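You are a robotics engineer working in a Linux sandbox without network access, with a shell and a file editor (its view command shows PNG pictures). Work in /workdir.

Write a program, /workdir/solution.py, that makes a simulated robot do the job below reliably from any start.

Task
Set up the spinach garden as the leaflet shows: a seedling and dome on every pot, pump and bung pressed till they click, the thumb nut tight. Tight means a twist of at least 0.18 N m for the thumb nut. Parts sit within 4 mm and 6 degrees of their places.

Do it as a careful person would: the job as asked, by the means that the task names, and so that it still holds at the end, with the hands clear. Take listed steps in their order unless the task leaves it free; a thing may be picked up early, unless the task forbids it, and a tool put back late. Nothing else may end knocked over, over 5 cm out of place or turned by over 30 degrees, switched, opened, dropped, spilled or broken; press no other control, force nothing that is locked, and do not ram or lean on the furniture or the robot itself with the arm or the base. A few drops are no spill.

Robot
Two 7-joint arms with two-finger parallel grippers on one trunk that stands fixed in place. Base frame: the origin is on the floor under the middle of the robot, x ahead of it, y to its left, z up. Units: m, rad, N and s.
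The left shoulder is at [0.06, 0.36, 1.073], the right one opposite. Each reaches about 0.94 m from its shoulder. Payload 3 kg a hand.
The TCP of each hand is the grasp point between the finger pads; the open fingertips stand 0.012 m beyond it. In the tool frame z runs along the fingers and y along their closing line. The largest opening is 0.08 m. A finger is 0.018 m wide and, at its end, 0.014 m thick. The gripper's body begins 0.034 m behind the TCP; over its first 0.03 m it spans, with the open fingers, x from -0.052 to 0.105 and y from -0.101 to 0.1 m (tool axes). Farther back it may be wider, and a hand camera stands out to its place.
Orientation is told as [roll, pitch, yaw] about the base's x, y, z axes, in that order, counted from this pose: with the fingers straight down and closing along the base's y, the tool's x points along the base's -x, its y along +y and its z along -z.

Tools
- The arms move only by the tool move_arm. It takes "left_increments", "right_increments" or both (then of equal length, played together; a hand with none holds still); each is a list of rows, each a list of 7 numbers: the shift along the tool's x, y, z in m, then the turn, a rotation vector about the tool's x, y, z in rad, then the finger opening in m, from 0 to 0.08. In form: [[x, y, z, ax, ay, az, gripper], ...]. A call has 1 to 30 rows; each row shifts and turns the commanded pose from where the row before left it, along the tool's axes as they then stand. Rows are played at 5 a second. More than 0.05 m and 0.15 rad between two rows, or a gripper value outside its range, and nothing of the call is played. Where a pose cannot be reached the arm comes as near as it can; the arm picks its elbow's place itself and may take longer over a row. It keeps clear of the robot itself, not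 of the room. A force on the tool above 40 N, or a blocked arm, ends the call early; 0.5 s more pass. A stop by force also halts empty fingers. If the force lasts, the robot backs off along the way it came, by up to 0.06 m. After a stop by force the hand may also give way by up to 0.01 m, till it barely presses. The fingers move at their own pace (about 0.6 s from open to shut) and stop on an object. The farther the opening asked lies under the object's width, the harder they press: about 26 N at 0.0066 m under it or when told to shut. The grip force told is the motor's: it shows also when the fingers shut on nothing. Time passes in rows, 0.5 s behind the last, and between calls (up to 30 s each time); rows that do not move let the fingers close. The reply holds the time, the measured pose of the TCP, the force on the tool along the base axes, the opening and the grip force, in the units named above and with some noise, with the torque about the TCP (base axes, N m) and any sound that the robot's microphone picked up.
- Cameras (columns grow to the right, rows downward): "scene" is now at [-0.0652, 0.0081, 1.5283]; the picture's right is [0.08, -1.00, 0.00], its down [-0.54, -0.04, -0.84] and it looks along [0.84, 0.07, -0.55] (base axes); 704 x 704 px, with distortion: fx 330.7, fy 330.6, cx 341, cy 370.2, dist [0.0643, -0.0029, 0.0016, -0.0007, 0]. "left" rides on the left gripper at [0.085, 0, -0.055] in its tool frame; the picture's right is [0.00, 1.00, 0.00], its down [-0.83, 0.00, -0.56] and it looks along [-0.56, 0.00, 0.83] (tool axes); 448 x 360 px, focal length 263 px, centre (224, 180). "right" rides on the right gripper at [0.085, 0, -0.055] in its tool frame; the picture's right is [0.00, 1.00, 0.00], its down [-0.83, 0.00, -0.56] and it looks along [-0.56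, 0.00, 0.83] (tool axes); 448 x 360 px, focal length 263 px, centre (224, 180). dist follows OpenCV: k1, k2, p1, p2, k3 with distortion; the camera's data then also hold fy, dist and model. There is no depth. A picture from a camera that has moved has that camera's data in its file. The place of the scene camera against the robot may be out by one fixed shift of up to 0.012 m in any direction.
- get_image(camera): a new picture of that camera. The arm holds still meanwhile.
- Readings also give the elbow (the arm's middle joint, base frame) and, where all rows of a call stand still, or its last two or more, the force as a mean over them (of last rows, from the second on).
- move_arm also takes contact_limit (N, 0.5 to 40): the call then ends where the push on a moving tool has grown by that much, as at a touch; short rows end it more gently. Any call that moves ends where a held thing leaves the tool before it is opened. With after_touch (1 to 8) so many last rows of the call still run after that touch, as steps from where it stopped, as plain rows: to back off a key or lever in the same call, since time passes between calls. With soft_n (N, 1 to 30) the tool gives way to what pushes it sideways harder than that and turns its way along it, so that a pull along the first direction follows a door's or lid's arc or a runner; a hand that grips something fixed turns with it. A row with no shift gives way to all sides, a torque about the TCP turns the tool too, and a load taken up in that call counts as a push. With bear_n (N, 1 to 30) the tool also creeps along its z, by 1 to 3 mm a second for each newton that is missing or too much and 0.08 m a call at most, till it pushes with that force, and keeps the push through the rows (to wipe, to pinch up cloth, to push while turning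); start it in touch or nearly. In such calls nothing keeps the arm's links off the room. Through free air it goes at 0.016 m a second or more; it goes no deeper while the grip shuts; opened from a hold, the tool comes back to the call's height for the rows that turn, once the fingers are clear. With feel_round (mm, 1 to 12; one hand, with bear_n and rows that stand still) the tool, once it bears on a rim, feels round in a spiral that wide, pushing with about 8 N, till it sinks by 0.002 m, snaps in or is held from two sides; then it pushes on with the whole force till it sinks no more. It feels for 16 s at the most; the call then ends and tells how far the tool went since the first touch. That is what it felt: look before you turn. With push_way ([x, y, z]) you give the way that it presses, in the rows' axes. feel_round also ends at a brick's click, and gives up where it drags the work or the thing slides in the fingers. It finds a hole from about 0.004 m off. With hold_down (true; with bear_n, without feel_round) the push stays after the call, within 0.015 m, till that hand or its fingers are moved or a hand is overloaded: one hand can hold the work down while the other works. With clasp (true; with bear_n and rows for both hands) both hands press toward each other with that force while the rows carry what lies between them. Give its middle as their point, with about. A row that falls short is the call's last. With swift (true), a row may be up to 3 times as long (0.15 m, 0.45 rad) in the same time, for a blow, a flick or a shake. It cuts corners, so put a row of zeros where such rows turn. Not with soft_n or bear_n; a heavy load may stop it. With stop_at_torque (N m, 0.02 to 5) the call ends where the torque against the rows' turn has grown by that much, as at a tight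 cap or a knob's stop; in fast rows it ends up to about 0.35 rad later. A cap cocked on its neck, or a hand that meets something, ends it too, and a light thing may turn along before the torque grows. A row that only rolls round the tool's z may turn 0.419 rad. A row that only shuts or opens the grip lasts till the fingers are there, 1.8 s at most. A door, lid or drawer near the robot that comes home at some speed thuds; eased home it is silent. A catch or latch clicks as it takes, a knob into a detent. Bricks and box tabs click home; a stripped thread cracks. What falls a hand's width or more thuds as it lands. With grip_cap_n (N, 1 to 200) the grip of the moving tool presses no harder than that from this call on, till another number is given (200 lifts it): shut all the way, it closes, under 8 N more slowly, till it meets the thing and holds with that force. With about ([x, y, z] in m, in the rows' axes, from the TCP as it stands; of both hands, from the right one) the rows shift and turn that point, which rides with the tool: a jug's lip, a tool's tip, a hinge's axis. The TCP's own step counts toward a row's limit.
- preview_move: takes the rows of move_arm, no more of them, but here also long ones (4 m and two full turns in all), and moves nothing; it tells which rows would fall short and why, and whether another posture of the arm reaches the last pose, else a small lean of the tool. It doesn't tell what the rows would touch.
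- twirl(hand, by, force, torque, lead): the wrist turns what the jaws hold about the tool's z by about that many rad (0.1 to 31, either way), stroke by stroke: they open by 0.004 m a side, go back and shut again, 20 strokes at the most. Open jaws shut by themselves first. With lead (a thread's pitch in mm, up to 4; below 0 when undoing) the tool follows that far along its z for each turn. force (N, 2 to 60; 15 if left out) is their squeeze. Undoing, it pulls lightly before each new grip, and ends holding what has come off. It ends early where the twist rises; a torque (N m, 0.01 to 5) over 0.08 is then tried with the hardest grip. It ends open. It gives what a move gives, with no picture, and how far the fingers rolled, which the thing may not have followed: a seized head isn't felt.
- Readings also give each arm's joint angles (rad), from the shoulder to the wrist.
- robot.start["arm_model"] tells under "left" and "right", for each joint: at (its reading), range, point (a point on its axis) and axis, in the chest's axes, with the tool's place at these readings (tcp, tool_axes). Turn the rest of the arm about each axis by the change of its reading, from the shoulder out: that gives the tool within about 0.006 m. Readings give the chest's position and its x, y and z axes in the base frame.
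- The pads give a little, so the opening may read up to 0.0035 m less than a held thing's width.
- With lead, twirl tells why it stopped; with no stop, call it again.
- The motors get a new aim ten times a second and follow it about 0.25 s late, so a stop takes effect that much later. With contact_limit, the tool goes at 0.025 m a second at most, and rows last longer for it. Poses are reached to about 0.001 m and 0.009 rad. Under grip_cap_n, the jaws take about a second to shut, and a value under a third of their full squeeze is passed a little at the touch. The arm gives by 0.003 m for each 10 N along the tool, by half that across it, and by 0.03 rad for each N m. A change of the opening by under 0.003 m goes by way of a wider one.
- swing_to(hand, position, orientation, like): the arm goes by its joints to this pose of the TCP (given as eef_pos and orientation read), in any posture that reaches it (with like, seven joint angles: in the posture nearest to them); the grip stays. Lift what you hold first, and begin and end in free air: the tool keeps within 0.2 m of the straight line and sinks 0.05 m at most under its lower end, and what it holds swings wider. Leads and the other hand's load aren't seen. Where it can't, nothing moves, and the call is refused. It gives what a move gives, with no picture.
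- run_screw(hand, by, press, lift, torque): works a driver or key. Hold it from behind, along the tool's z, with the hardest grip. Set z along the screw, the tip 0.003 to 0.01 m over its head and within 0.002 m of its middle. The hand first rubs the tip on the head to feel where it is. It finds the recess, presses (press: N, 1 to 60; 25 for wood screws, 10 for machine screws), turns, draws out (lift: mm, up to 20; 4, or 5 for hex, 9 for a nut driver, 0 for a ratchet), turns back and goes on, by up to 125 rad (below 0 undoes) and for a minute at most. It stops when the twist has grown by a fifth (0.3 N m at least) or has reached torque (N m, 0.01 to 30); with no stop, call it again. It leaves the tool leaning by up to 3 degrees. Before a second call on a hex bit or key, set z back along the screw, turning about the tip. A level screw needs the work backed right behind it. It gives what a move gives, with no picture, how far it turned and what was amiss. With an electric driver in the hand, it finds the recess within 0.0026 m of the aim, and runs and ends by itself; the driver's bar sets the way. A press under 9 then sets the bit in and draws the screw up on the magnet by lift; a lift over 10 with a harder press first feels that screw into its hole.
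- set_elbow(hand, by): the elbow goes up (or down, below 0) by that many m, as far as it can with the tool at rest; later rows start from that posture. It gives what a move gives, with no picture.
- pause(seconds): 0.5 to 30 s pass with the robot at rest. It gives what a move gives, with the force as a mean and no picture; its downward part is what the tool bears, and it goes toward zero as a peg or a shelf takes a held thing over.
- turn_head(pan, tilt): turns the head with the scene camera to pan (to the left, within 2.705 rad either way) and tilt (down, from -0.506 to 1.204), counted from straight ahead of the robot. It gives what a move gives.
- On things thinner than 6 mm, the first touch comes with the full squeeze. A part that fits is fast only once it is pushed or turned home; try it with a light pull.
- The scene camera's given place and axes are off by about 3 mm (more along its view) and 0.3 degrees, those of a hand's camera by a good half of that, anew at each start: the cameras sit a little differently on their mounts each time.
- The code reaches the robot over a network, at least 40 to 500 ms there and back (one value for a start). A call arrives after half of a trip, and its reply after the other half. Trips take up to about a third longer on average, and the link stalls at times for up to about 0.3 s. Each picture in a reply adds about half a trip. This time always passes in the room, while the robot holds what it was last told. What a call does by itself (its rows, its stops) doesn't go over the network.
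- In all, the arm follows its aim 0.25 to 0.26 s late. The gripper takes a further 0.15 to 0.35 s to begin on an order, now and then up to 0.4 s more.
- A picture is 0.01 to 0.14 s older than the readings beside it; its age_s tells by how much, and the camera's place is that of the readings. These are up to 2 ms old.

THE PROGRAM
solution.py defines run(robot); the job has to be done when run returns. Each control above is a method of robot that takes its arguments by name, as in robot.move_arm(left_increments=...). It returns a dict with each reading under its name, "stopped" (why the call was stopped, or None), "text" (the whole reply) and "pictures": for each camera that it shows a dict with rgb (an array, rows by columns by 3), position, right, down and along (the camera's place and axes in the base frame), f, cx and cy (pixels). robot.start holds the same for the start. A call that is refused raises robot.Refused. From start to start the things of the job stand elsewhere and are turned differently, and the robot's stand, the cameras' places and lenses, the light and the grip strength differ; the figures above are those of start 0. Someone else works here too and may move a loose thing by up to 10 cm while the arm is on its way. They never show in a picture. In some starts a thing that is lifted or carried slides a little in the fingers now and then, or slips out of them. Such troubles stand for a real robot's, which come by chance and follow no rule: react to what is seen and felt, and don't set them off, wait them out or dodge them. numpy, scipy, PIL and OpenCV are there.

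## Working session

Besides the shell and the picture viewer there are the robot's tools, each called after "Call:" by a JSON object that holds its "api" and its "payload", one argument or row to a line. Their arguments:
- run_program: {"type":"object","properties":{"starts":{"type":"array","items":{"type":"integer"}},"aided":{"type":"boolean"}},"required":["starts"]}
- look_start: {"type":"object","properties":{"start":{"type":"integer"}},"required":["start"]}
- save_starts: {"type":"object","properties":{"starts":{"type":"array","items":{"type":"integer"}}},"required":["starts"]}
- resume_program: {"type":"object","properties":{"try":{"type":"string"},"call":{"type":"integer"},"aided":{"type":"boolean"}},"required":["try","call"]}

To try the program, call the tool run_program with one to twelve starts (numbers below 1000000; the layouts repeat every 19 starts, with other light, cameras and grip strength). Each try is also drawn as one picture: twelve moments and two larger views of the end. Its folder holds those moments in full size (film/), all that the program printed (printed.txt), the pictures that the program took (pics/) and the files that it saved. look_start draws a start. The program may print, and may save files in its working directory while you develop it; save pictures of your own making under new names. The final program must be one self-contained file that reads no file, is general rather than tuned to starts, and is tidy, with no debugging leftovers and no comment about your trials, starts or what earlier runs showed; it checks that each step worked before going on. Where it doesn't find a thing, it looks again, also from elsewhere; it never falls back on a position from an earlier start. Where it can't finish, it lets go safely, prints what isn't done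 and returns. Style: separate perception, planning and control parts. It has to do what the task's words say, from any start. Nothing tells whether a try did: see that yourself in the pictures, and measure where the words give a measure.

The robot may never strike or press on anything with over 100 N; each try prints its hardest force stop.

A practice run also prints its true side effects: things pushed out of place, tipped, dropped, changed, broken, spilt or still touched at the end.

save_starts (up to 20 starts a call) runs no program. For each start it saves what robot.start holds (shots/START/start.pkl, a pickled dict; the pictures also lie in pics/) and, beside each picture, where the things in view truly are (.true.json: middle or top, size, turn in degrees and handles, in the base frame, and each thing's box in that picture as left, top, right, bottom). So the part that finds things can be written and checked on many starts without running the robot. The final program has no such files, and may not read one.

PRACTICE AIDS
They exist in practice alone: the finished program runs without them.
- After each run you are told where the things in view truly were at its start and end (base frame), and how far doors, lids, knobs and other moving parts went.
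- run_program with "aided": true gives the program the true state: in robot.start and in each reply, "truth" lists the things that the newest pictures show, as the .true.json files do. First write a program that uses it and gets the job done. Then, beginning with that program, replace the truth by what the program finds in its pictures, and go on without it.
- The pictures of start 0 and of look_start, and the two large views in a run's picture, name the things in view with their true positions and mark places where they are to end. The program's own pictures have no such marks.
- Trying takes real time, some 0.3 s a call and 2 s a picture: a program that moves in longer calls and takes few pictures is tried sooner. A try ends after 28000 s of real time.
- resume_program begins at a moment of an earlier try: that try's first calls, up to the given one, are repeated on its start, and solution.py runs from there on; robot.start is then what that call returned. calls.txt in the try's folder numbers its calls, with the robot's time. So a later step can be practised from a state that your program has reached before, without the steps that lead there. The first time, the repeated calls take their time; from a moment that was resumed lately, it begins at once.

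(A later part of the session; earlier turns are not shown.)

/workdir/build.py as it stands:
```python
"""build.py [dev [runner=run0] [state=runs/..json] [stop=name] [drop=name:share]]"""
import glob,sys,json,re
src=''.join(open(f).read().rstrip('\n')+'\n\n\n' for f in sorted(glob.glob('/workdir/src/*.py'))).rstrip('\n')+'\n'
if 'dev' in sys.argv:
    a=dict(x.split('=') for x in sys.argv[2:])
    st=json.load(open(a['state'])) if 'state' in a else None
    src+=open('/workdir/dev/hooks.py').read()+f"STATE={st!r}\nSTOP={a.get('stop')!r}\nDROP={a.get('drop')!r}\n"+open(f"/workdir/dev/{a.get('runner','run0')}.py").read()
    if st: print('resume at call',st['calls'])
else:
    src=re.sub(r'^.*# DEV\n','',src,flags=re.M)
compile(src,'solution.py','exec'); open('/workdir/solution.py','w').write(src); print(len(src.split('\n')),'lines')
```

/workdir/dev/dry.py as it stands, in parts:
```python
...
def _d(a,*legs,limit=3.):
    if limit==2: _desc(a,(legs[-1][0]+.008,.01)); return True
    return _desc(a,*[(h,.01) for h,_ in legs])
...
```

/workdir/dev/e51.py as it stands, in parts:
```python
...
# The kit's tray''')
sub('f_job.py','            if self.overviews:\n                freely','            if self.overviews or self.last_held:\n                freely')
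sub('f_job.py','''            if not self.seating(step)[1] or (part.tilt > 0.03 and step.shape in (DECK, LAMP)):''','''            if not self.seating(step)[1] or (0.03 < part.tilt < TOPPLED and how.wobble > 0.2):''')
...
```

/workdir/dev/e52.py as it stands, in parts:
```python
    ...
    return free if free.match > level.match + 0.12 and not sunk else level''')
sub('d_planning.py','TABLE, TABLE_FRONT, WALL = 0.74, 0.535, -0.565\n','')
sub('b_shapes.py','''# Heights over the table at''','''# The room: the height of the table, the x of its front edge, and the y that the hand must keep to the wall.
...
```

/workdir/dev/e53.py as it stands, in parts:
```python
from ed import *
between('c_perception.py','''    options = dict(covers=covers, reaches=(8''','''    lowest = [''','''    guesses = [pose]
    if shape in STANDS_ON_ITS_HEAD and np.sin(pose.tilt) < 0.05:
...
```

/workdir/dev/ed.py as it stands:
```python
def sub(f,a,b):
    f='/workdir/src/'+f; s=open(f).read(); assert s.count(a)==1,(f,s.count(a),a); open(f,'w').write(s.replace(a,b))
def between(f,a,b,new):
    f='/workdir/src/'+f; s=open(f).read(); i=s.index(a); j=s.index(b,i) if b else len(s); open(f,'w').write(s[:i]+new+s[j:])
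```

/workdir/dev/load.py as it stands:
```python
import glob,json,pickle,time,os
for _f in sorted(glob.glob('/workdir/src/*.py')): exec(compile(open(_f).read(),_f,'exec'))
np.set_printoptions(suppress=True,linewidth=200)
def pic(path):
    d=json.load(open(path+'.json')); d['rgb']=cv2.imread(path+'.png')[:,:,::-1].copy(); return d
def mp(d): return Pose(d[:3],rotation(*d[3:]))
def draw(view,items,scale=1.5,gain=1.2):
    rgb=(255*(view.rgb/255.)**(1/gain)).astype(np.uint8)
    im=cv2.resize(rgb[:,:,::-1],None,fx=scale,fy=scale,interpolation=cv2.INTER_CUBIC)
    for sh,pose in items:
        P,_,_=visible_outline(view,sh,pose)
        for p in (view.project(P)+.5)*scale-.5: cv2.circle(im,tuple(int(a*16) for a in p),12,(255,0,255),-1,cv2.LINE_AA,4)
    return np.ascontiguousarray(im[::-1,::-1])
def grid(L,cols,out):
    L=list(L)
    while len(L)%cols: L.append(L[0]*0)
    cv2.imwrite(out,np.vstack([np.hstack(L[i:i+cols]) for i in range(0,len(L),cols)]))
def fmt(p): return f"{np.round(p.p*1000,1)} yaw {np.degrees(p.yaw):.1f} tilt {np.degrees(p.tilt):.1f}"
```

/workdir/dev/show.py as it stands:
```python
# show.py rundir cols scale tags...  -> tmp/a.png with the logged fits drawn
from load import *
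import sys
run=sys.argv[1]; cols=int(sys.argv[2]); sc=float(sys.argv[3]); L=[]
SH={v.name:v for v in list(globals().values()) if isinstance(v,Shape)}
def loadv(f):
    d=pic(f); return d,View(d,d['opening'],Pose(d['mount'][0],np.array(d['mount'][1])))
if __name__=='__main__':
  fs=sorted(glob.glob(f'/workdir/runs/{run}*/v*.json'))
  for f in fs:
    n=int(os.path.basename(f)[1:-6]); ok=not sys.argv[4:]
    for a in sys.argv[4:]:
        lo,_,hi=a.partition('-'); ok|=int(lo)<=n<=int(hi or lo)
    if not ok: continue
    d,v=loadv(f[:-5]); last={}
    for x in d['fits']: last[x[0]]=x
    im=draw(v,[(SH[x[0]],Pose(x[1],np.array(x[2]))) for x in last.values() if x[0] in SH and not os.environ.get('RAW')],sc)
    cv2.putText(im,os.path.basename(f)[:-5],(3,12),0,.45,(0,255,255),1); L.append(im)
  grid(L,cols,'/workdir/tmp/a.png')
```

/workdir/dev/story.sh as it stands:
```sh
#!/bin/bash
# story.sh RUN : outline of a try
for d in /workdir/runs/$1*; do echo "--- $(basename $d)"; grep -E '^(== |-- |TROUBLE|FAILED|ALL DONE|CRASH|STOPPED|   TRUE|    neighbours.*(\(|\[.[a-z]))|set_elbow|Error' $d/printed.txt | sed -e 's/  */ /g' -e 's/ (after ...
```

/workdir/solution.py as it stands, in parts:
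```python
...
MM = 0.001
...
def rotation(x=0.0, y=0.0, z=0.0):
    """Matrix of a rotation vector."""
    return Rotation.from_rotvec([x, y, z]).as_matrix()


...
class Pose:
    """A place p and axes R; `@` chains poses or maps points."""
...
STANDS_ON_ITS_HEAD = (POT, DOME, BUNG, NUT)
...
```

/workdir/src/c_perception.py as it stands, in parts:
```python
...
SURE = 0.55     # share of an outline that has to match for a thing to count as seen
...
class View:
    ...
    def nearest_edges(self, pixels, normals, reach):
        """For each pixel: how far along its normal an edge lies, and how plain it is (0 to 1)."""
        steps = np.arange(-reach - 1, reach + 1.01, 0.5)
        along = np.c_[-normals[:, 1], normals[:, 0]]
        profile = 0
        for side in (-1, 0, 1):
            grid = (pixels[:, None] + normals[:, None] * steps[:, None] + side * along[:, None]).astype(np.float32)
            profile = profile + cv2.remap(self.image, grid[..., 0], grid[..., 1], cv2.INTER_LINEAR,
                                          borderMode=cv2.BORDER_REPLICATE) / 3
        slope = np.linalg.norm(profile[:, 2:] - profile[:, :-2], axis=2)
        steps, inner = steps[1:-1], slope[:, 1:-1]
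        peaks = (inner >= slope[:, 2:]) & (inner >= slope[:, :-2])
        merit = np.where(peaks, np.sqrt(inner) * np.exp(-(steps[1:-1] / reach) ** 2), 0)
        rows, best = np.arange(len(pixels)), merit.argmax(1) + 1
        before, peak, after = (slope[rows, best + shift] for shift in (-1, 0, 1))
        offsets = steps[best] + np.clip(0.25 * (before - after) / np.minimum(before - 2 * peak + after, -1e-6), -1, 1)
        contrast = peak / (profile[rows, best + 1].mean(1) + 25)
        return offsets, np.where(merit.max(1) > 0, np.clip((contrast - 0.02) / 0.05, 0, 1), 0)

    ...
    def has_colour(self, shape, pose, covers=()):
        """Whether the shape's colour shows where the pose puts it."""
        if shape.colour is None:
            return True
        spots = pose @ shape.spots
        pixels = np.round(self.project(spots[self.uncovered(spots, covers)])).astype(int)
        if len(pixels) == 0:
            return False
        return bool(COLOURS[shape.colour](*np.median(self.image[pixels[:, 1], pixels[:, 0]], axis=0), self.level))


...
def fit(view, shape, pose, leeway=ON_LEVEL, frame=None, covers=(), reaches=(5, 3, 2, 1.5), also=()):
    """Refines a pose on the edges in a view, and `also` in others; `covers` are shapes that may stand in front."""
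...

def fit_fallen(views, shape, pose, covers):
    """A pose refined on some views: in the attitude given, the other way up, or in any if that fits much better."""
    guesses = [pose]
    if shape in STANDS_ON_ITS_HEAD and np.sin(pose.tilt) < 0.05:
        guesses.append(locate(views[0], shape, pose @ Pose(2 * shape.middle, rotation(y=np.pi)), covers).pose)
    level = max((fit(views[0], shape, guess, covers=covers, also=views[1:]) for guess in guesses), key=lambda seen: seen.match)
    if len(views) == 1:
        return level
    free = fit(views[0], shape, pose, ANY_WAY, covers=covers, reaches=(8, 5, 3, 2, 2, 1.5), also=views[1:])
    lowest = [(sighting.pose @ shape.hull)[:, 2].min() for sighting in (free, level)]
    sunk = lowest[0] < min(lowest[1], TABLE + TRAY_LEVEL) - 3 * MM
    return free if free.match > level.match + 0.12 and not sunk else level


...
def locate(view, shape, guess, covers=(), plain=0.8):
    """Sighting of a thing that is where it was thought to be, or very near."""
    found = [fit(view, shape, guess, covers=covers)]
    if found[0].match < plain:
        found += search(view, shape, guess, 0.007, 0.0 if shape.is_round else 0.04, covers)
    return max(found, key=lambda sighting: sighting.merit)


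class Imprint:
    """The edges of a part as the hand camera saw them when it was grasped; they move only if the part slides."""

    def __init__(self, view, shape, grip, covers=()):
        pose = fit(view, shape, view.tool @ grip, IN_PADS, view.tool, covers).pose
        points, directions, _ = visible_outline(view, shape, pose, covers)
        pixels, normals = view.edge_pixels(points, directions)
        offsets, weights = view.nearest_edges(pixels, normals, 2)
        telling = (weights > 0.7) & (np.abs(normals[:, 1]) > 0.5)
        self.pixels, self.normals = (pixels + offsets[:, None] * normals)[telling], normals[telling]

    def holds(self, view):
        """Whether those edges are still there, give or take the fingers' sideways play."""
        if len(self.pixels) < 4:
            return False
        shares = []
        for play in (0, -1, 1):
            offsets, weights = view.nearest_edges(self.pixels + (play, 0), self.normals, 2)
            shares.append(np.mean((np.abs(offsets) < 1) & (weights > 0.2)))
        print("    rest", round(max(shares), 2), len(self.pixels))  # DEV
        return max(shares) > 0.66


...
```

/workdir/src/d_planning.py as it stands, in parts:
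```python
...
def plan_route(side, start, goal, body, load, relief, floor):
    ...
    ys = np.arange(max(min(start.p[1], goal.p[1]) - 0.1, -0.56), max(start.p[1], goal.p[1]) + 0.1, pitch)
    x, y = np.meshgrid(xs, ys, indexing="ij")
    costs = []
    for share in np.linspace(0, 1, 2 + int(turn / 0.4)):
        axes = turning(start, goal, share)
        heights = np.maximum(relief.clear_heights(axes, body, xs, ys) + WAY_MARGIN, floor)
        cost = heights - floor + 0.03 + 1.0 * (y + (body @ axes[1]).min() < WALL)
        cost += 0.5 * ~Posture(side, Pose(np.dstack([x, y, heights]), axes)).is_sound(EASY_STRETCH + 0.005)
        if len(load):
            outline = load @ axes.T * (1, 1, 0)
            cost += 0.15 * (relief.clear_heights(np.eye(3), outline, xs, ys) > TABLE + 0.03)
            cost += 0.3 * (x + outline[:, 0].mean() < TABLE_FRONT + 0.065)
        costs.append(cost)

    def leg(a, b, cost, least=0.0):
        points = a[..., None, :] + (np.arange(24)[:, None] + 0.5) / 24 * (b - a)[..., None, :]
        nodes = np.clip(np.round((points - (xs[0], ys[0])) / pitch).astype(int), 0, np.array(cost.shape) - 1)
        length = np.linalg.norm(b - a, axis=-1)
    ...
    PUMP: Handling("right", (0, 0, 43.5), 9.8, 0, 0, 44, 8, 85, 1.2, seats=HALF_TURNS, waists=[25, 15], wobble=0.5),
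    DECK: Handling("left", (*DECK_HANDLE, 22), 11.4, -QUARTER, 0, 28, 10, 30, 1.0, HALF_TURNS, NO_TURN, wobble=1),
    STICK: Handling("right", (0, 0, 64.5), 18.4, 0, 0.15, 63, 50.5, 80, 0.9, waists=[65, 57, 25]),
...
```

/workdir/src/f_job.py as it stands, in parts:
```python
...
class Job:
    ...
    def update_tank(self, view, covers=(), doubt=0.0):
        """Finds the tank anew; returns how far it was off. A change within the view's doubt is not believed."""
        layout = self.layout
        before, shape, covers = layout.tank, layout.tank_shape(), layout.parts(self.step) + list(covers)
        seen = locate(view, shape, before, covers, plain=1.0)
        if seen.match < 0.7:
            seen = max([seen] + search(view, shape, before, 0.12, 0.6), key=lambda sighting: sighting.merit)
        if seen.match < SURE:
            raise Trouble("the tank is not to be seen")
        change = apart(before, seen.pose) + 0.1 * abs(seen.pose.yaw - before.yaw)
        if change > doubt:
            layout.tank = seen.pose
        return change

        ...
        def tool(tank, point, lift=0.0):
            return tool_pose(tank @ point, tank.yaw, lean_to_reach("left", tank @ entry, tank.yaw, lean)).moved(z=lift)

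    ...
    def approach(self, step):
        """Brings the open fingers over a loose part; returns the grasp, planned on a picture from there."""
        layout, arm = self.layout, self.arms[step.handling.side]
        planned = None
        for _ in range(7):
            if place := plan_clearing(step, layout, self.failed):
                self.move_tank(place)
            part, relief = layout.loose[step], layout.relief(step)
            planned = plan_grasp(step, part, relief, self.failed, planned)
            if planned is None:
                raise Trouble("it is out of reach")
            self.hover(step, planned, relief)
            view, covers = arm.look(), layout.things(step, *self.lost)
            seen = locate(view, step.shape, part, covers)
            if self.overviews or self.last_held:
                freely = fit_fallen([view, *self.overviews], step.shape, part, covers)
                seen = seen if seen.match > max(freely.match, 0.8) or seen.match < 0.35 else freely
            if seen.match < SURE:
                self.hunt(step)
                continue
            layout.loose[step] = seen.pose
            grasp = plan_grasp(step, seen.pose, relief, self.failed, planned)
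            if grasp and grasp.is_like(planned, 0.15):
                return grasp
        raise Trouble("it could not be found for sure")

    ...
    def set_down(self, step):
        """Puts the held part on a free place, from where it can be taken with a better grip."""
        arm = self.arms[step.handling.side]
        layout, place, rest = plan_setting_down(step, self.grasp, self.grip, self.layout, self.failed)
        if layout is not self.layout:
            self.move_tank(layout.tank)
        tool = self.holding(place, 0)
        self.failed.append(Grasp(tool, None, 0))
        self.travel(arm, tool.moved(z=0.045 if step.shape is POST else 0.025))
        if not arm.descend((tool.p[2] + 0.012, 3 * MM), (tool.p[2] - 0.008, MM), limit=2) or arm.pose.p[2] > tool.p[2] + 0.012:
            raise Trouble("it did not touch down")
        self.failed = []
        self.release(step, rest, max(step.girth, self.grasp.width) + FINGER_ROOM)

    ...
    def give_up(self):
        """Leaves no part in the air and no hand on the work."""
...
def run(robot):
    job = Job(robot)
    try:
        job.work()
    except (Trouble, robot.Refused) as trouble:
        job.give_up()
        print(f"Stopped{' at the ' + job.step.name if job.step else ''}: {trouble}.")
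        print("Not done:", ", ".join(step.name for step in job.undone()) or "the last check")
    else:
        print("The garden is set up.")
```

View /workdir/tmp/a.png

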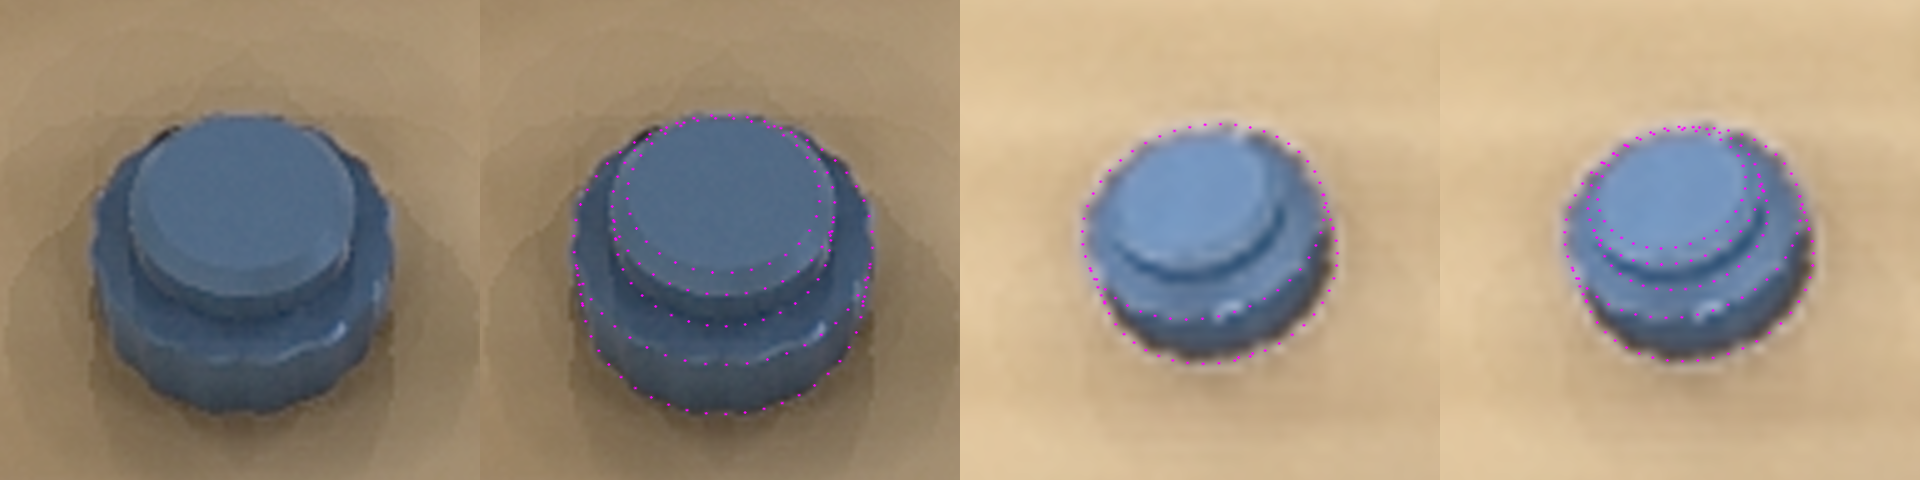

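```bash
cd /workdir/dev; cat > e54.py <<'E'
from ed import *
between('c_perception.py','def fit_fallen','    free = fit(views[0]','''def fit_fallen(views, shape, pose, covers):
    """A pose refined on some views: in the attitude given, or in another if that fits much better."""
    level = fit(views[0], shape, pose, covers=covers, also=views[1:])
    if len(views) == 1:
        return level
''')
sub('c_perception.py','''class Imprint:''','''def locate_astray(view, overviews, shape, guess, covers):
    """Sighting from close by of a part that may have fallen; where it is not plain, the overviews help."""
    guesses = [guess]
    if shape in STANDS_ON_ITS_HEAD and np.sin(guess.tilt) < 0.3:
        guesses.append(guess @ Pose(2 * shape.middle, rotation(y=np.pi)))
    near = max((locate(view, shape, pose, covers) for pose in guesses), key=lambda sighting: sighting.match)
    joint = fit_fallen([view, *overviews], shape, near.pose, covers)
    return near if near.match > joint.match + 0.15 * (near.match < 0.8) or near.match < 0.35 else joint


class Imprint:''')
between('f_job.py','            seen = locate(view, step.shape, part, covers)','            if seen.match < SURE:\n                self.hunt','''            if self.overviews or self.last_held:
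                seen = locate_astray(view, self.overviews, step.shape, part, covers)
            else:
                seen = locate(view, step.shape, part, covers)
''')
sub('c_perception.py','''        steps = np.arange(-reach - 1, reach + 1.01, 0.5)
''','''        if len(pixels) == 0:
            return np.zeros(0), np.zeros(0)
        steps = np.arange(-reach - 1, reach + 1.01, 0.5)
''')
sub('f_job.py','(tool.p[2] - 0.008, MM), limit=2)','(tool.p[2] - 0.025, MM), limit=2)')
sub('d_planning.py','''        if len(load):
            outline''','''        if len(load) and side == "right":
            outline''')
sub('d_planning.py','28, 10, 30, 1.0, HALF','28, 10, 30, 0.8, HALF')
sub('f_job.py','''    except (Trouble, robot.Refused) as trouble:
        job.give_up()''','''    except Exception as trouble:
        job.give_up()''')
E
python3 e54.py; sed -i 's/^fit_fallen=lambda.*/locate_astray=lambda v,o,shape,pose,c: locate(v,shape,pose)/; s/if limit==2: _desc(a,(legs\[-1\]\[0\]+.008,.01))/if limit==2: _desc(a,(legs[-1][0]+.025,.01))/' dry.py
cd ..;  python3 build.py dev "drop=pump:rt,deck:0.7,bung:0.48,pot 2:r,pot 4:r" "stop=seedling 1"; python3 -c "import runpy;runpy.run_path('solution.py')"
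```

```text
2056 lines
```

Call:
{"api": "run_program", "payload": {
  "starts": [1,3,4,7],
  "aided": true
}}

```text
start 1: the program ran to its end; ended at 320 s after 100 calls; force stops 0; side effects: none; picture: runs/041_start1/film.png
truly, at the start (base frame, m): garden tank middle [0.828, 0.06, 0.778], turned -83.0 degrees; planting deck middle [0.673, 0.374, 0.77], turned -96.0 degrees; net pot middle [0.6, -0.19, 0.77], turned -84.0 degrees; spinach seedling middle [0.667, -0.182, 0.781], turned -84.0 degrees; seedling dome middle [0.734, -0.175, 0.773], turned -84.0 degrees; net pot middle [0.608, -0.257, 0.77], turned -84.0 degrees; spinach seedling middle [0.674, -0.25, 0.781], turned -84.0 degrees; seedling dome middle [0.742, -0.242, 0.773], turned -84.0 degrees; net pot middle [0.615, -0.325, 0.77], turned -84.0 degrees; spinach seedling middle [0.682, -0.317, 0.781], turned -84.0 degrees; seedling dome middle [0.749, -0.31, 0.773], turned -84.0 degrees; net pot middle [0.623, -0.393, 0.77], turned -84.0 degrees; spinach seedling middle [0.69, -0.385, 0.781], turned -84.0 degrees; seedling dome middle [0.757, -0.377, 0.773], turned -84.0 degrees; level stick middle [0.802, -0.167, 0.781], turned -84.0 degrees; lamp post middle [0.88, -0.261, 0.85], turned -84.0 degrees
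truly, at the end (base frame, m): garden tank middle [0.664, 0.01, 0.778], turned -91.0 degrees; planting deck middle [0.673, 0.374, 0.77], turned -96.0 degrees; net pot middle [0.6, -0.19, 0.77], turned -84.0 degrees; spinach seedling middle [0.667, -0.182, 0.781], turned -84.0 degrees; seedling dome middle [0.734, -0.175, 0.773], turned -84.0 degrees; net pot middle [0.608, -0.257, 0.77], turned -84.0 degrees; spinach seedling middle [0.674, -0.25, 0.781], turned -84.0 degrees; seedling dome middle [0.742, -0.242, 0.773], turned -84.0 degrees; net pot middle [0.615, -0.325, 0.77], turned -84.0 degrees; spinach seedling middle [0.682, -0.317, 0.781], turned -84.0 degrees; seedling dome middle [0.749, -0.31, 0.773], turned -84.0 degrees; net pot middle [0.623, -0.393, 0.77], turned -84.0 degrees; spinach seedling middle [0.69, -0.385, 0.781], turned -84.0 degrees; seedling dome middle [0.757, -0.377, 0.773], turned -84.0 degrees; level stick middle [0.802, -0.167, 0.781], turned -84.0 degrees; lamp post middle [0.88, -0.261, 0.85], turned -84.0 degrees
==================================================================================================================================================================================================================================================================================================================================================================================================================================================================================================================================================================================================================================================================================================================================================================================================================================================================================================================================================================================================================================================================================================================================================================================================================================================================================================================================================================================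===============================================================================================================================================================================================================================================================================================================================================================================================================================================================================================================================================================================================================================================================================================
pump DROPPED at 0.98 #22; pump the fingers did not close on it #42; pump the fingers met something beside it #52; pump the fingers met something beside it #57; pump the fingers met something beside it #62; pump the fingers met something beside it #68; pump the fingers met something beside it #73; pump the fingers met something beside it #79; pump the fingers met something beside it #87; pump the fingers met something beside it #93; Stopped at the pump: the fingers met something beside it. #99

start 3: the program ran to its end; ended at 733 s after 265 calls; force stops 0; side effects: none; picture: runs/041_start3/film.png
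truly, at the start (base frame, m): garden tank middle [0.83, 0.046, 0.778], turned -91.0 degrees; planting deck middle [0.698, 0.35, 0.77], turned -85.0 degrees; net pot middle [0.62, -0.173, 0.77], turned -90.0 degrees; spinach seedling middle [0.687, -0.173, 0.781], turned -90.0 degrees; seedling dome middle [0.755, -0.173, 0.773], turned -90.0 degrees; net pot middle [0.62, -0.241, 0.77], turned -90.0 degrees; spinach seedling middle [0.687, -0.241, 0.781], turned -90.0 degrees; seedling dome middle [0.755, -0.241, 0.773], turned -90.0 degrees; net pot middle [0.62, -0.309, 0.77], turned -90.0 degrees; spinach seedling middle [0.687, -0.309, 0.781], turned -90.0 degrees; seedling dome middle [0.755, -0.309, 0.773], turned -90.0 degrees; net pot middle [0.62, -0.377, 0.77], turned -90.0 degrees; spinach seedling middle [0.687, -0.377, 0.781], turned -90.0 degrees; seedling dome middle [0.755, -0.377, 0.773], turned -90.0 degrees; level stick middle [0.823, -0.173, 0.781], turned -90.0 degrees; lamp post middle [0.89, -0.275, 0.85], turned -90.0 degrees
truly, at the end (base frame, m): garden tank middle [0.854, 0.018, 0.778], turned -88.0 degrees; planting deck middle [0.84, 0.018, 0.82], turned -88.0 degrees; net pot middle [0.62, -0.173, 0.77], turned -90.0 degrees; spinach seedling middle [0.687, -0.173, 0.781], turned -90.0 degrees; seedling dome middle [0.755, -0.173, 0.773], turned -90.0 degrees; net pot middle [0.62, -0.241, 0.77], turned -90.0 degrees; spinach seedling middle [0.687, -0.241, 0.781], turned -90.0 degrees; seedling dome middle [0.755, -0.241, 0.773], turned -90.0 degrees; seedling dome middle [0.755, -0.309, 0.773], turned -90.0 degrees; level stick middle [0.8, 0.091, 0.797], turned -88.0 degrees; grow light hood middle [0.875, 0.367, 0.757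], turned -85.0 degrees; filler bung middle [0.642, 0.0, 0.75], turned 56.0 degrees; thumb nut middle [0.823, -0.309, 0.756], turned -90.0 degrees; brown potting board middle [0.782, 0.358, 0.748], turned -85.0 degrees; green potting board middle [0.755, -0.275, 0.761], turned -90.0 degrees
============================================================================================================================================================================================================================================================================================================================================================================================================================================================================================================================================================================================================================================================================================================================================================================================================================================================================================================================================================================================================================================================================================================================================================================================================================================================================================================================================================================================================================================================================================================================================================================================================================================================================================================================================================================================================================================================================================================================================================================================================================================================
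pump DROPPED at 0.38 #22; deck DROPPED at 0.70 #108; bung DROPPED at 0.48 #171; bung the fingers met something beside it #218; bung the fingers met something beside it #223; bung the fingers met something beside it #228; bung the fingers met something beside it #235; bung the fingers met something beside it #241; bung the fingers met something beside it #246; bung the fingers met something beside it #252; bung the fingers met something beside it #258; Stopped at the bung: the fingers met something beside it. #264

start 4: the program ran to its end; ended at 352 s after 179 calls; force stops 0; side effects: none; picture: runs/041_start4/film.png
truly, at the start (base frame, m): garden tank middle [0.818, 0.033, 0.778], turned -63.0 degrees; planting deck middle [0.705, 0.342, 0.77], turned -89.0 degrees; net pot middle [0.609, -0.219, 0.77], turned -90.0 degrees; spinach seedling middle [0.676, -0.219, 0.781], turned -90.0 degrees; seedling dome middle [0.744, -0.219, 0.773], turned -90.0 degrees; net pot middle [0.609, -0.287, 0.77], turned -90.0 degrees; spinach seedling middle [0.676, -0.287, 0.781], turned -90.0 degrees; seedling dome middle [0.744, -0.287, 0.773], turned -90.0 degrees; net pot middle [0.609, -0.355, 0.77], turned -90.0 degrees; spinach seedling middle [0.676, -0.355, 0.781], turned -90.0 degrees; seedling dome middle [0.744, -0.355, 0.773], turned -90.0 degrees; net pot middle [0.609, -0.423, 0.77], turned -90.0 degrees; spinach seedling middle [0.676, -0.423, 0.781], turned -90.0 degrees; seedling dome middle [0.744, -0.423, 0.773], turned -90.0 degrees; level stick middle [0.812, -0.219, 0.781], turned -90.0 degrees; lamp post middle [0.879, -0.321, 0.85], turned -90.0 degrees
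truly, at the end (base frame, m): garden tank middle [0.595, -0.033, 0.777], turned -90.0 degrees; planting deck middle [0.705, 0.342, 0.77], turned -89.0 degrees; net pot middle [0.609, -0.219, 0.77], turned -90.0 degrees; spinach seedling middle [0.676, -0.219, 0.781], turned -90.0 degrees; seedling dome middle [0.744, -0.219, 0.773], turned -90.0 degrees; net pot middle [0.609, -0.287, 0.77], turned -90.0 degrees; spinach seedling middle [0.676, -0.287, 0.781], turned -90.0 degrees; seedling dome middle [0.744, -0.287, 0.773], turned -90.0 degrees; net pot middle [0.609, -0.355, 0.77], turned -90.0 degrees; spinach seedling middle [0.676, -0.355, 0.781], turned -90.0 degrees; seedling dome middle [0.744, -0.355, 0.773], turned -90.0 degrees; net pot middle [0.609, -0.423, 0.77], turned -90.0 degrees; spinach seedling middle [0.676, -0.423, 0.781], turned -90.0 degrees; seedling dome middle [0.744, -0.423, 0.773], turned -90.0 degrees; level stick middle [0.812, -0.219, 0.781], turned -90.0 degrees; lamp post middle [0.879, -0.321, 0.85], turned -90.0 degrees
 dome 1, dome 2, dome 3, dome 4, post, lamp, thumb nut
==================================================================================================================================================================================================================================================================================================================================================================================================================================================================================================================================================================================================================================================================================================================================================================================================================================================================================================================================================================================================================================================================================================================================================================================================================================================================================================================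==================================================================================================================================================================================================================================================================================================================================================================================================================================================================================================================================================================================================================================================================================================================================================================================================================================================================
pump DROPPED at 0.50 #22; pump the tank is not to be seen #78; pump the tank is not to be seen #93; pump the tank is not to be seen #108; pump the tank is not to be seen #123; pump the tank is not to be seen #138; pump the tank is not to be seen #153; pump the tank is not to be seen #168; Stopped at the pump: the tank is not to be seen. #178

start 7: the program ran to its end; ended at 751 s after 200 calls; force stops 0; side effects: none; picture: runs/041_start7/film.png
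truly, at the start (base frame, m): garden tank middle [0.819, 0.011, 0.778], turned -109.0 degrees; planting deck middle [0.682, 0.333, 0.77], turned -88.0 degrees; net pot middle [0.615, -0.204, 0.77], turned -89.0 degrees; spinach seedling middle [0.682, -0.203, 0.781], turned -89.0 degrees; seedling dome middle [0.75, -0.202, 0.773], turned -89.0 degrees; net pot middle [0.616, -0.272, 0.77], turned -89.0 degrees; spinach seedling middle [0.683, -0.271, 0.781], turned -89.0 degrees; seedling dome middle [0.751, -0.27, 0.773], turned -89.0 degrees; net pot middle [0.617, -0.34, 0.77], turned -89.0 degrees; spinach seedling middle [0.684, -0.339, 0.781], turned -89.0 degrees; seedling dome middle [0.752, -0.338, 0.773], turned -89.0 degrees; net pot middle [0.618, -0.408, 0.77], turned -89.0 degrees; spinach seedling middle [0.685, -0.407, 0.781], turned -89.0 degrees; seedling dome middle [0.753, -0.406, 0.773], turned -89.0 degrees; level stick middle [0.818, -0.201, 0.781], turned -89.0 degrees; lamp post middle [0.887, -0.302, 0.85], turned -89.0 degrees
truly, at the end (base frame, m): garden tank middle [0.655, -0.017, 0.778], turned -90.0 degrees; planting deck middle [0.641, -0.017, 0.82], turned -90.0 degrees; net pot middle [0.615, -0.204, 0.77], turned -89.0 degrees; spinach seedling middle [0.682, -0.203, 0.781], turned -89.0 degrees; seedling dome middle [0.75, -0.202, 0.773], turned -89.0 degrees; net pot middle [0.616, -0.272, 0.77], turned -89.0 degrees; spinach seedling middle [0.683, -0.271, 0.781], turned -89.0 degrees; seedling dome middle [0.751, -0.27, 0.773], turned -89.0 degrees; net pot middle [0.617, -0.34, 0.77], turned -89.0 degrees; spinach seedling middle [0.684, -0.339, 0.781], turned -89.0 degrees; seedling dome middle [0.752, -0.338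, 0.773], turned -89.0 degrees; net pot middle [0.618, -0.408, 0.77], turned -89.0 degrees; spinach seedling middle [0.685, -0.407, 0.781], turned -89.0 degrees; seedling dome middle [0.753, -0.406, 0.773], turned -89.0 degrees; level stick middle [0.603, 0.057, 0.797], turned -90.0 degrees; lamp post middle [0.887, -0.302, 0.85], turned -89.0 degrees
=====================================================================================================================================================================================================================================================================================================================================================================================================================================================================================================================================================================================================================================================================================================================================================================================================================================================================================================================================================================================================================================================================================================================================================================================================================================================================================================================================================================================================================================================================================================================================================================================================================================================================================================================================================================================================================================================================================================================================================================================================================================================
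pump DROPPED at 0.66 #22; deck DROPPED at 0.70 #110; bung DROPPED at 0.48 #167; bung there is no room to set it down #183; bung there is no room to set it down #184; bung there is no room to set it down #185; bung there is no room to set it down #186; bung there is no room to set it down #187; bung there is no room to set it down #188; bung there is no room to set it down #189; bung there is no room to set it down #190; bung there is no room to set it down #191; Stopped at the bung: there is no room to set it down. #199
```

```bash
cd /workdir; dev/story.sh 041 130 | grep -v 'TRUE level\|set_elbow' | awk '/^TROUBLE/{c[$0]++; if(c[$0]>2) skip=1} /^---/{delete c; skip=0} /^FAILED/{skip=0} !skip{print}' | awk '/^== /{hold=""} {print}' | cut -c1-125 | grep -v '^== deck\|TRUE plant'
```

```text
--- 041_start1
== pump #11
-- hover #11 [ 0.11 -0. 0. ] z 44 w 9.8 part [ 825.2 -369.9 748. ] y6.5 t0.0 [False, 0, 0]
TROUBLE pump DROPPED at 0.98
-- hover #23 [ 0.12 -0. 0. ] z 44 w 9.8 part [ 824.9 -369.7 748. ] y6.9 t0.0 [False, 0, 0]
-- hunt #27
-- hover #33 [ 0.03 -0.25 0. ] z 22 w 45.4 part [605. -19. 769.2] y86.2 t94.3 [False, 0, 0]
-- hunt #35
-- hover #37 [ 0.14 0.3 -0. ] z 22 w 44.0 part [634.1 45.8 770.6] y-82.1 t90.0 [False, 0, 0]
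TROUBLE pump the fingers did not close on it
-- hover #43 [0.14 0.3 0. ] z 22 w 44.3 part [634.4 45.8 768. ] y-101.4 t89.2 [False, 0, 0]
-- hunt #45
-- hover #47 [3.19 0. 0. ] z 22 w 44.0 part [664.2 76. 761.5] y92.6 t90.0 [False, 30, 70]
TROUBLE pump the fingers met something beside it
-- hover #53 [1.6 0. 0. ] z 25 w 39.7 part [660.7 75.2 761.5] y91.8 t90.0 [False, 25, 58]
TROUBLE pump the fingers met something beside it
-- hover #58 [0.03 0. 0. ] z 22 w 44.0 part [661.8 76. 761.5] y91.9 t90.0 [False, 30, 70]
FAILED t or Trouble("no grip of it suits its place")
 TRUE water pump [0.661, 0.097, 0.763] -178.0 90
--- 041_start3
== pump #11
-- hover #11 [ 0. -0. 0.] z 44 w 9.8 part [ 824.4 -376.6 748. ] y0.1 t0.0 [False, 0, 0]
TROUBLE pump DROPPED at 0.38
-- hover #23 [ 0.01 -0. 0. ] z 44 w 9.8 part [ 823.2 -377. 748. ] y0.5 t0.0 [False, 0, 0]
-- hunt #27
-- hover #31 [-1.36 -0.25 -0. ] z 25 w 40.7 part [ 814.9 -218.6 779.1] y100.1 t126.1 [False, 0, 0]
-- set_down #39
-- move_tank #39 [841. 16.7 740. ] y1.4 t0.0
-- hover #55 [-1.57 0.8 0. ] z 25 w 40.6 part [641.1 33.7 755.2] y-91.9 t90.0 [False, 0, 0]
-- set_down #65
-- hover #73 [ 1.53 -0. -0. ] z 44 w 9.8 part [641.1 12. 740. ] y87.9 t0.0 [False, 0, 0]
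-- move_tank #81 [651.1 12.2 740. ] y1.4 t0.0
-- hover #100 [-1.48 -0. 0. ] z 22 w 11.4 part [699.2 349.4 756. ] y5.4 t0.0 [False, 0, 0]
TROUBLE deck DROPPED at 0.70
-- hover #109 [-1.48 -0. 0. ] z 22 w 11.4 part [698.2 349.7 756. ] y5.3 t0.0 [False, 0, 0]
-- hunt #111
-- hover #115 [-1.53 -0.44 -0. ] z 22 w 11.4 part [660.3 173.6 798.4] y2.5 t25.1 [False, 0, 0]
-- hover #118 [1.62 0.44 0. ] z 22 w 11.4 part [659.4 175.2 798.4] y2.6 t25.1 [False, 0, 0]
-- set_down #126
-- hover #130 [-1.48 -0. 0. ] z 22 w 11.4 part [699.2 349.4 756. ] y5.4 t0.0 [False, 0, 0]
== level stick #147
-- hover #147 [ 0. -0.15 0. ] z 64 w 18.4 part [ 824.2 -172.6 748. ] y0.1 t0.0 [False, 0, 0]
== bung #163
-- hover #163 [ 0. -0. 0.] z 22 w 33.4 part [ 824.3 -240.6 748. ] y0.1 t0.0 [False, 0, 0]
TROUBLE bung DROPPED at 0.48
-- hover #172 [ 0. -0. 0.] z 22 w 33.4 part [ 823.2 -242.1 748. ] y0.1 t0.0 [False, 0, 0]
-- hunt #174
-- hover #176 [ 3.14 -0. 0. ] z 22 w 33.4 part [800.8 -85.3 740. ] y0.1 t0.0 [False, 0, 0]
-- hover #179 [2.16 0. 0. ] z 14 w 32.9 part [804.3 -83.9 761.7] y38.0 t179.5 [False, 0, 18]
-- set_down #186
-- move_tank #186 [841. 16.7 740. ] y1.4 t0.0
-- hover #203 [-1.57 0.8 -0. ] z 22 w 32.9 part [641.1 21.5 756.7] y-146.1 t90.0 [False, 0, 0]
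-- hunt #208
-- hover #211 [0. 0. 0.] z 22 w 33.4 part [639.5 0.7 740. ] y0.1 t0.0 [False, 0, 0]
-- hover #213 [1.57 0.8 0. ] z 14 w 33.9 part [643.5 -0.3 759.1] y0.0 t180.0 [False, 6, 6]
TROUBLE bung the fingers met something beside it
-- hover #219 [1.96 0.8 0. ] z 14 w 33.0 part [641.9 -0.3 759.1] y0.0 t180.0 [False, 6, 6]
TROUBLE bung the fingers met something beside it
-- hover #224 [2.55 0.8 0. ] z 14 w 32.9 part [641.8 -0.3 759.1] y0.0 t180.0 [False, 6, 6]
FAILED t or Trouble("no grip of it suits its place")
 TRUE filler bung [0.642, 0.0, 0.75] 56.0 180
--- 041_start4
== pump #11
-- hover #11 [ 0. -0. -0.] z 44 w 9.8 part [ 811.6 -423.2 748. ] y0.0 t0.0 [False, 0, 0]
TROUBLE pump DROPPED at 0.50
-- hover #23 [ 0. -0. -0.] z 44 w 9.8 part [ 812.1 -423.2 748. ] y0.1 t0.0 [False, 0, 0]
-- hunt #27
-- move_tank #29 [578.4 -34.5 740. ] y0.3 t0.0
-- hover #40 [-1.27 0.3 0. ] z 25 w 39.7 part [800.7 -99.6 754.6] y-72.9 t90.0 [False, 0, 0]
-- set_down #48
-- hover #54 [2.75 0.8 0. ] z 25 w 39.8 part [838.5 -41.7 754.6] y157.4 t90.0 [False, 0, 1]
-- set_down #62
-- hover #68 [ 0.78 -0.28 -0. ] z 44 w 9.8 part [818.4 -33.4 740. ] y67.3 t0.0 [False, 0, 0]
-- move_tank #75 [638.4 -34.3 740. ] y0.3 t0.0
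TROUBLE pump the tank is not to be seen
-- set_down #79
== review #83
-- hover #83 [1.96 0. 0. ] z 44 w 9.8 part [ 811.4 -423.2 748. ] y112.5 t0.0 [False, 0, 0]
-- move_tank #90 [638.4 -34.3 740. ] y0.3 t0.0
TROUBLE pump the tank is not to be seen
-- set_down #94
== review #98
-- hover #98 [ 1.57 -0. -0. ] z 44 w 9.8 part [ 811.4 -423.2 748. ] y89.9 t0.0 [False, 0, 0]
-- move_tank #105 [638.4 -34.3 740. ] y0.3 t0.0
FAILED ayout.work_place())
-- set_down #172
--- 041_start7
== pump #11
-- hover #11 [0.02 0. 0. ] z 44 w 9.8 part [ 820. -404. 748.] y0.9 t0.0 [False, 0, 0]
TROUBLE pump DROPPED at 0.66
-- hover #23 [0.02 0. 0. ] z 44 w 9.8 part [ 821.5 -404.9 748. ] y1.1 t0.0 [False, 0, 0]
-- hunt #27
-- move_tank #29 [585.3 -18.3 740. ] y0.6 t0.0
-- hover #40 [ 2. 0.3 -0. ] z 15 w 39.7 part [783.2 -98.4 754.6] y114.4 t90.0 [False, 0, 0]
-- set_down #47
-- hover #51 [2.75 0.8 0. ] z 25 w 39.8 part [845.8 -64. 754.7] y157.3 t90.0 [False, 0, 0]
-- set_down #59
-- hover #65 [ 0.78 -0.37 0. ] z 44 w 9.8 part [825.3 -15.7 740. ] y67.3 t0.0 [False, 0, 0]
-- set_down #72
-- hover #76 [1.96 0. 0. ] z 44 w 9.8 part [ 819.8 -404. 748. ] y112.3 t0.0 [False, 0, 0]
-- move_tank #83 [645.3 -17.7 740. ] y0.6 t0.0
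-- hover #102 [-1.54 -0. -0. ] z 22 w 11.4 part [681.2 333.1 756. ] y1.7 t0.0 [False, 0, 0]
TROUBLE deck DROPPED at 0.70
-- hover #111 [-1.54 -0. 0. ] z 22 w 11.4 part [682.9 333.7 756. ] y1.6 t0.0 [False, 0, 0]
-- hunt #113
-- hover #117 [-1.35 -0.4 -0.08] z 22 w 11.4 part [647.1 142.7 798.3] y11.8 t23.5 [False, 0, 0]
-- set_down #125
-- hover #129 [-1.54 -0. -0. ] z 22 w 11.4 part [681.2 333.1 756. ] y1.7 t0.0 [False, 0, 0]
== bung #159
-- hover #159 [0.02 0. 0. ] z 22 w 33.4 part [ 818. -268. 748.] y0.9 t0.0 [False, 0, 0]
TROUBLE bung DROPPED at 0.48
-- hover #168 [0.02 0. 0. ] z 22 w 33.4 part [ 819. -268.8 748. ] y0.9 t0.0 [False, 0, 0]
-- hunt #170
-- hover #172 [ 3.35 -0. -0. ] z 22 w 33.4 part [ 791.1 -186.8 748. ] y0.9 t0.0 [False, 0, 0]
-- hover #175 [0. 0. 0.] z 14 w 33.9 part [ 795. -187. 767.1] y0.0 t180.0 [False, 32, 43]
-- set_down #183
TROUBLE bung there is no room to set it down
-- set_down #184
TROUBLE bung there is no room to set it down
-- set_down #185
FAILED File "solution.py", line 1603, in set_down
 TRUE filler bung [0.795, -0.187, 0.934] 50.0 180
-- set_down #195
```

```bash
cd /workdir/dev; python3 show.py 041_start1 3 1 29-37 46 ; cp ../tmp/a.png ../tmp/b.png;  python3 show.py 041_start4 3 1 38 77 78 79; cp ../tmp/a.png ../tmp/c.png; python3 - <<'E'
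import cv2,numpy as np
a=[cv2.imread(f'/workdir/tmp/{n}.png') for n in 'bc']; cv2.imwrite('/workdir/tmp/a.png',np.vstack(a))
E
L() { sed -n "/#$2 /,/#$3 /p" ../runs/$1/printed.txt | sed -e 's/  */ /g' -e 's/"stopped in row.*/TOUCH/' -e 's/ M\[.*\] w/ w/' -e 's/ ey.*\] / /' | grep -v 'look v' | cut -c1-130; }; L 041_start4 76 79 ; L 041_start3 198 203; L 041_start3 214 217
```

```text
 #76 t173.7 r 17 p[668.6, -304.2, 873.0] o[-0.002, 0.003, 1.571] F[-0.07, -0.07, -0.6] w8.8/42.3 
 #77 t179.1 l 22 p[479.3, -34.4, 865.0] o[0.0, -0.003, 0.007] F[0.22, -0.23, -0.67] w79.8/0.2 
 fit tank: [580.1 -34.7 740. ] y1.6 t0.0 d[ 0.4 -0.8 0. ] m0.44 v0.67
 search r7 0.2s tank: [576.8 -35.4 740. ] y-1.3 t0.0 d[-2.9 -1.6 -0. ] m0.42 v0.68
 search r120 1.1s tank: [579.9 -34.6 740. ] y1.7 t0.0 d[ 0.2 -0.7 -0. ] m0.45 v0.67
TROUBLE pump the tank is not to be seen
 #79 t181.7 r 2 p[668.8, -304.3, 893.9] o[-0.002, 0.003, 1.569] F[-0.5, 0.6, -0.6] w8.8/42.8 
 #198 t576.5 l 18 p[649.0, 410.4, 989.5] o[0.0, 0.002, -0.004] F[-0.29, -0.13, 0.29] w79.7/0.0 
 #199 t580.2 r 12 p[639.0, -96.4, 784.4] o[0.0, 0.548, 1.576] F[0.5, 0.6, 0.4] w32.8/26.0 
 #200 t583.0 r 9 p[641.9, 13.0, 783.8] o[-0.003, 0.768, 1.569] F[-0.27, 0.24, -0.02] w32.8/26.2 
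 #201 t586.9 r 30 {'contact_limit': 2} p[641.9, 13.7, 763.7] o[-0.003, 0.768, 1.569] F[-0.1, -0.1, 0.0] w32.8/26.0 [TOUCH
 #202 t588.5 r 1 {'grip_cap_n': 200} p[642.0, 13.7, 763.7] o[-0.003, 0.768, 1.569] F[-0.15, -0.07, -0.11] w47.4/0.0 
 #203 t590.3 r 4 p[640.9, 13.6, 833.0] o[-0.003, 0.768, 1.569] F[-0.3, 0.0, -0.9] w47.4/0.0 
 #214 t620.7 r 12 p[630.2, -10.3, 816.8] o[-0.002, 0.532, 1.046] F[-0.4, 0.0, -0.2] w47.7/0.0 
 #215 t623.4 r 9 p[644.4, 0.6, 806.3] o[0.0, 0.803, 1.571] F[0.13, -0.07, 0.2] w47.7/0.1 
 fit bung: [641.9 -0.3 759.1] y0.0 t180.0 d[-1.6 0. 0. ] m0.90 v1.00
 fit bung: [641.6 -0.5 740. ] y0.1 t0.0 d[-1.8 -0.2 -0. ] m0.66 v1.00
 search r7 0.1s bung: [641.6 -0.5 740. ] y0.1 t0.0 d[-1.9 -0.2 -0. ] m0.63 v1.00
 fallen2 bung: [642. -0.5 762.6] y71.3 t178.9 d[ 0.1 -0.2 3.5] m0.80 v1.00
 #217 t626.0 r 2 p[642.6, -0.3, 769.0] o[-0.001, 0.803, 1.569] F[-0.7, 0.5, -0.5] w47.7/0.1 
```

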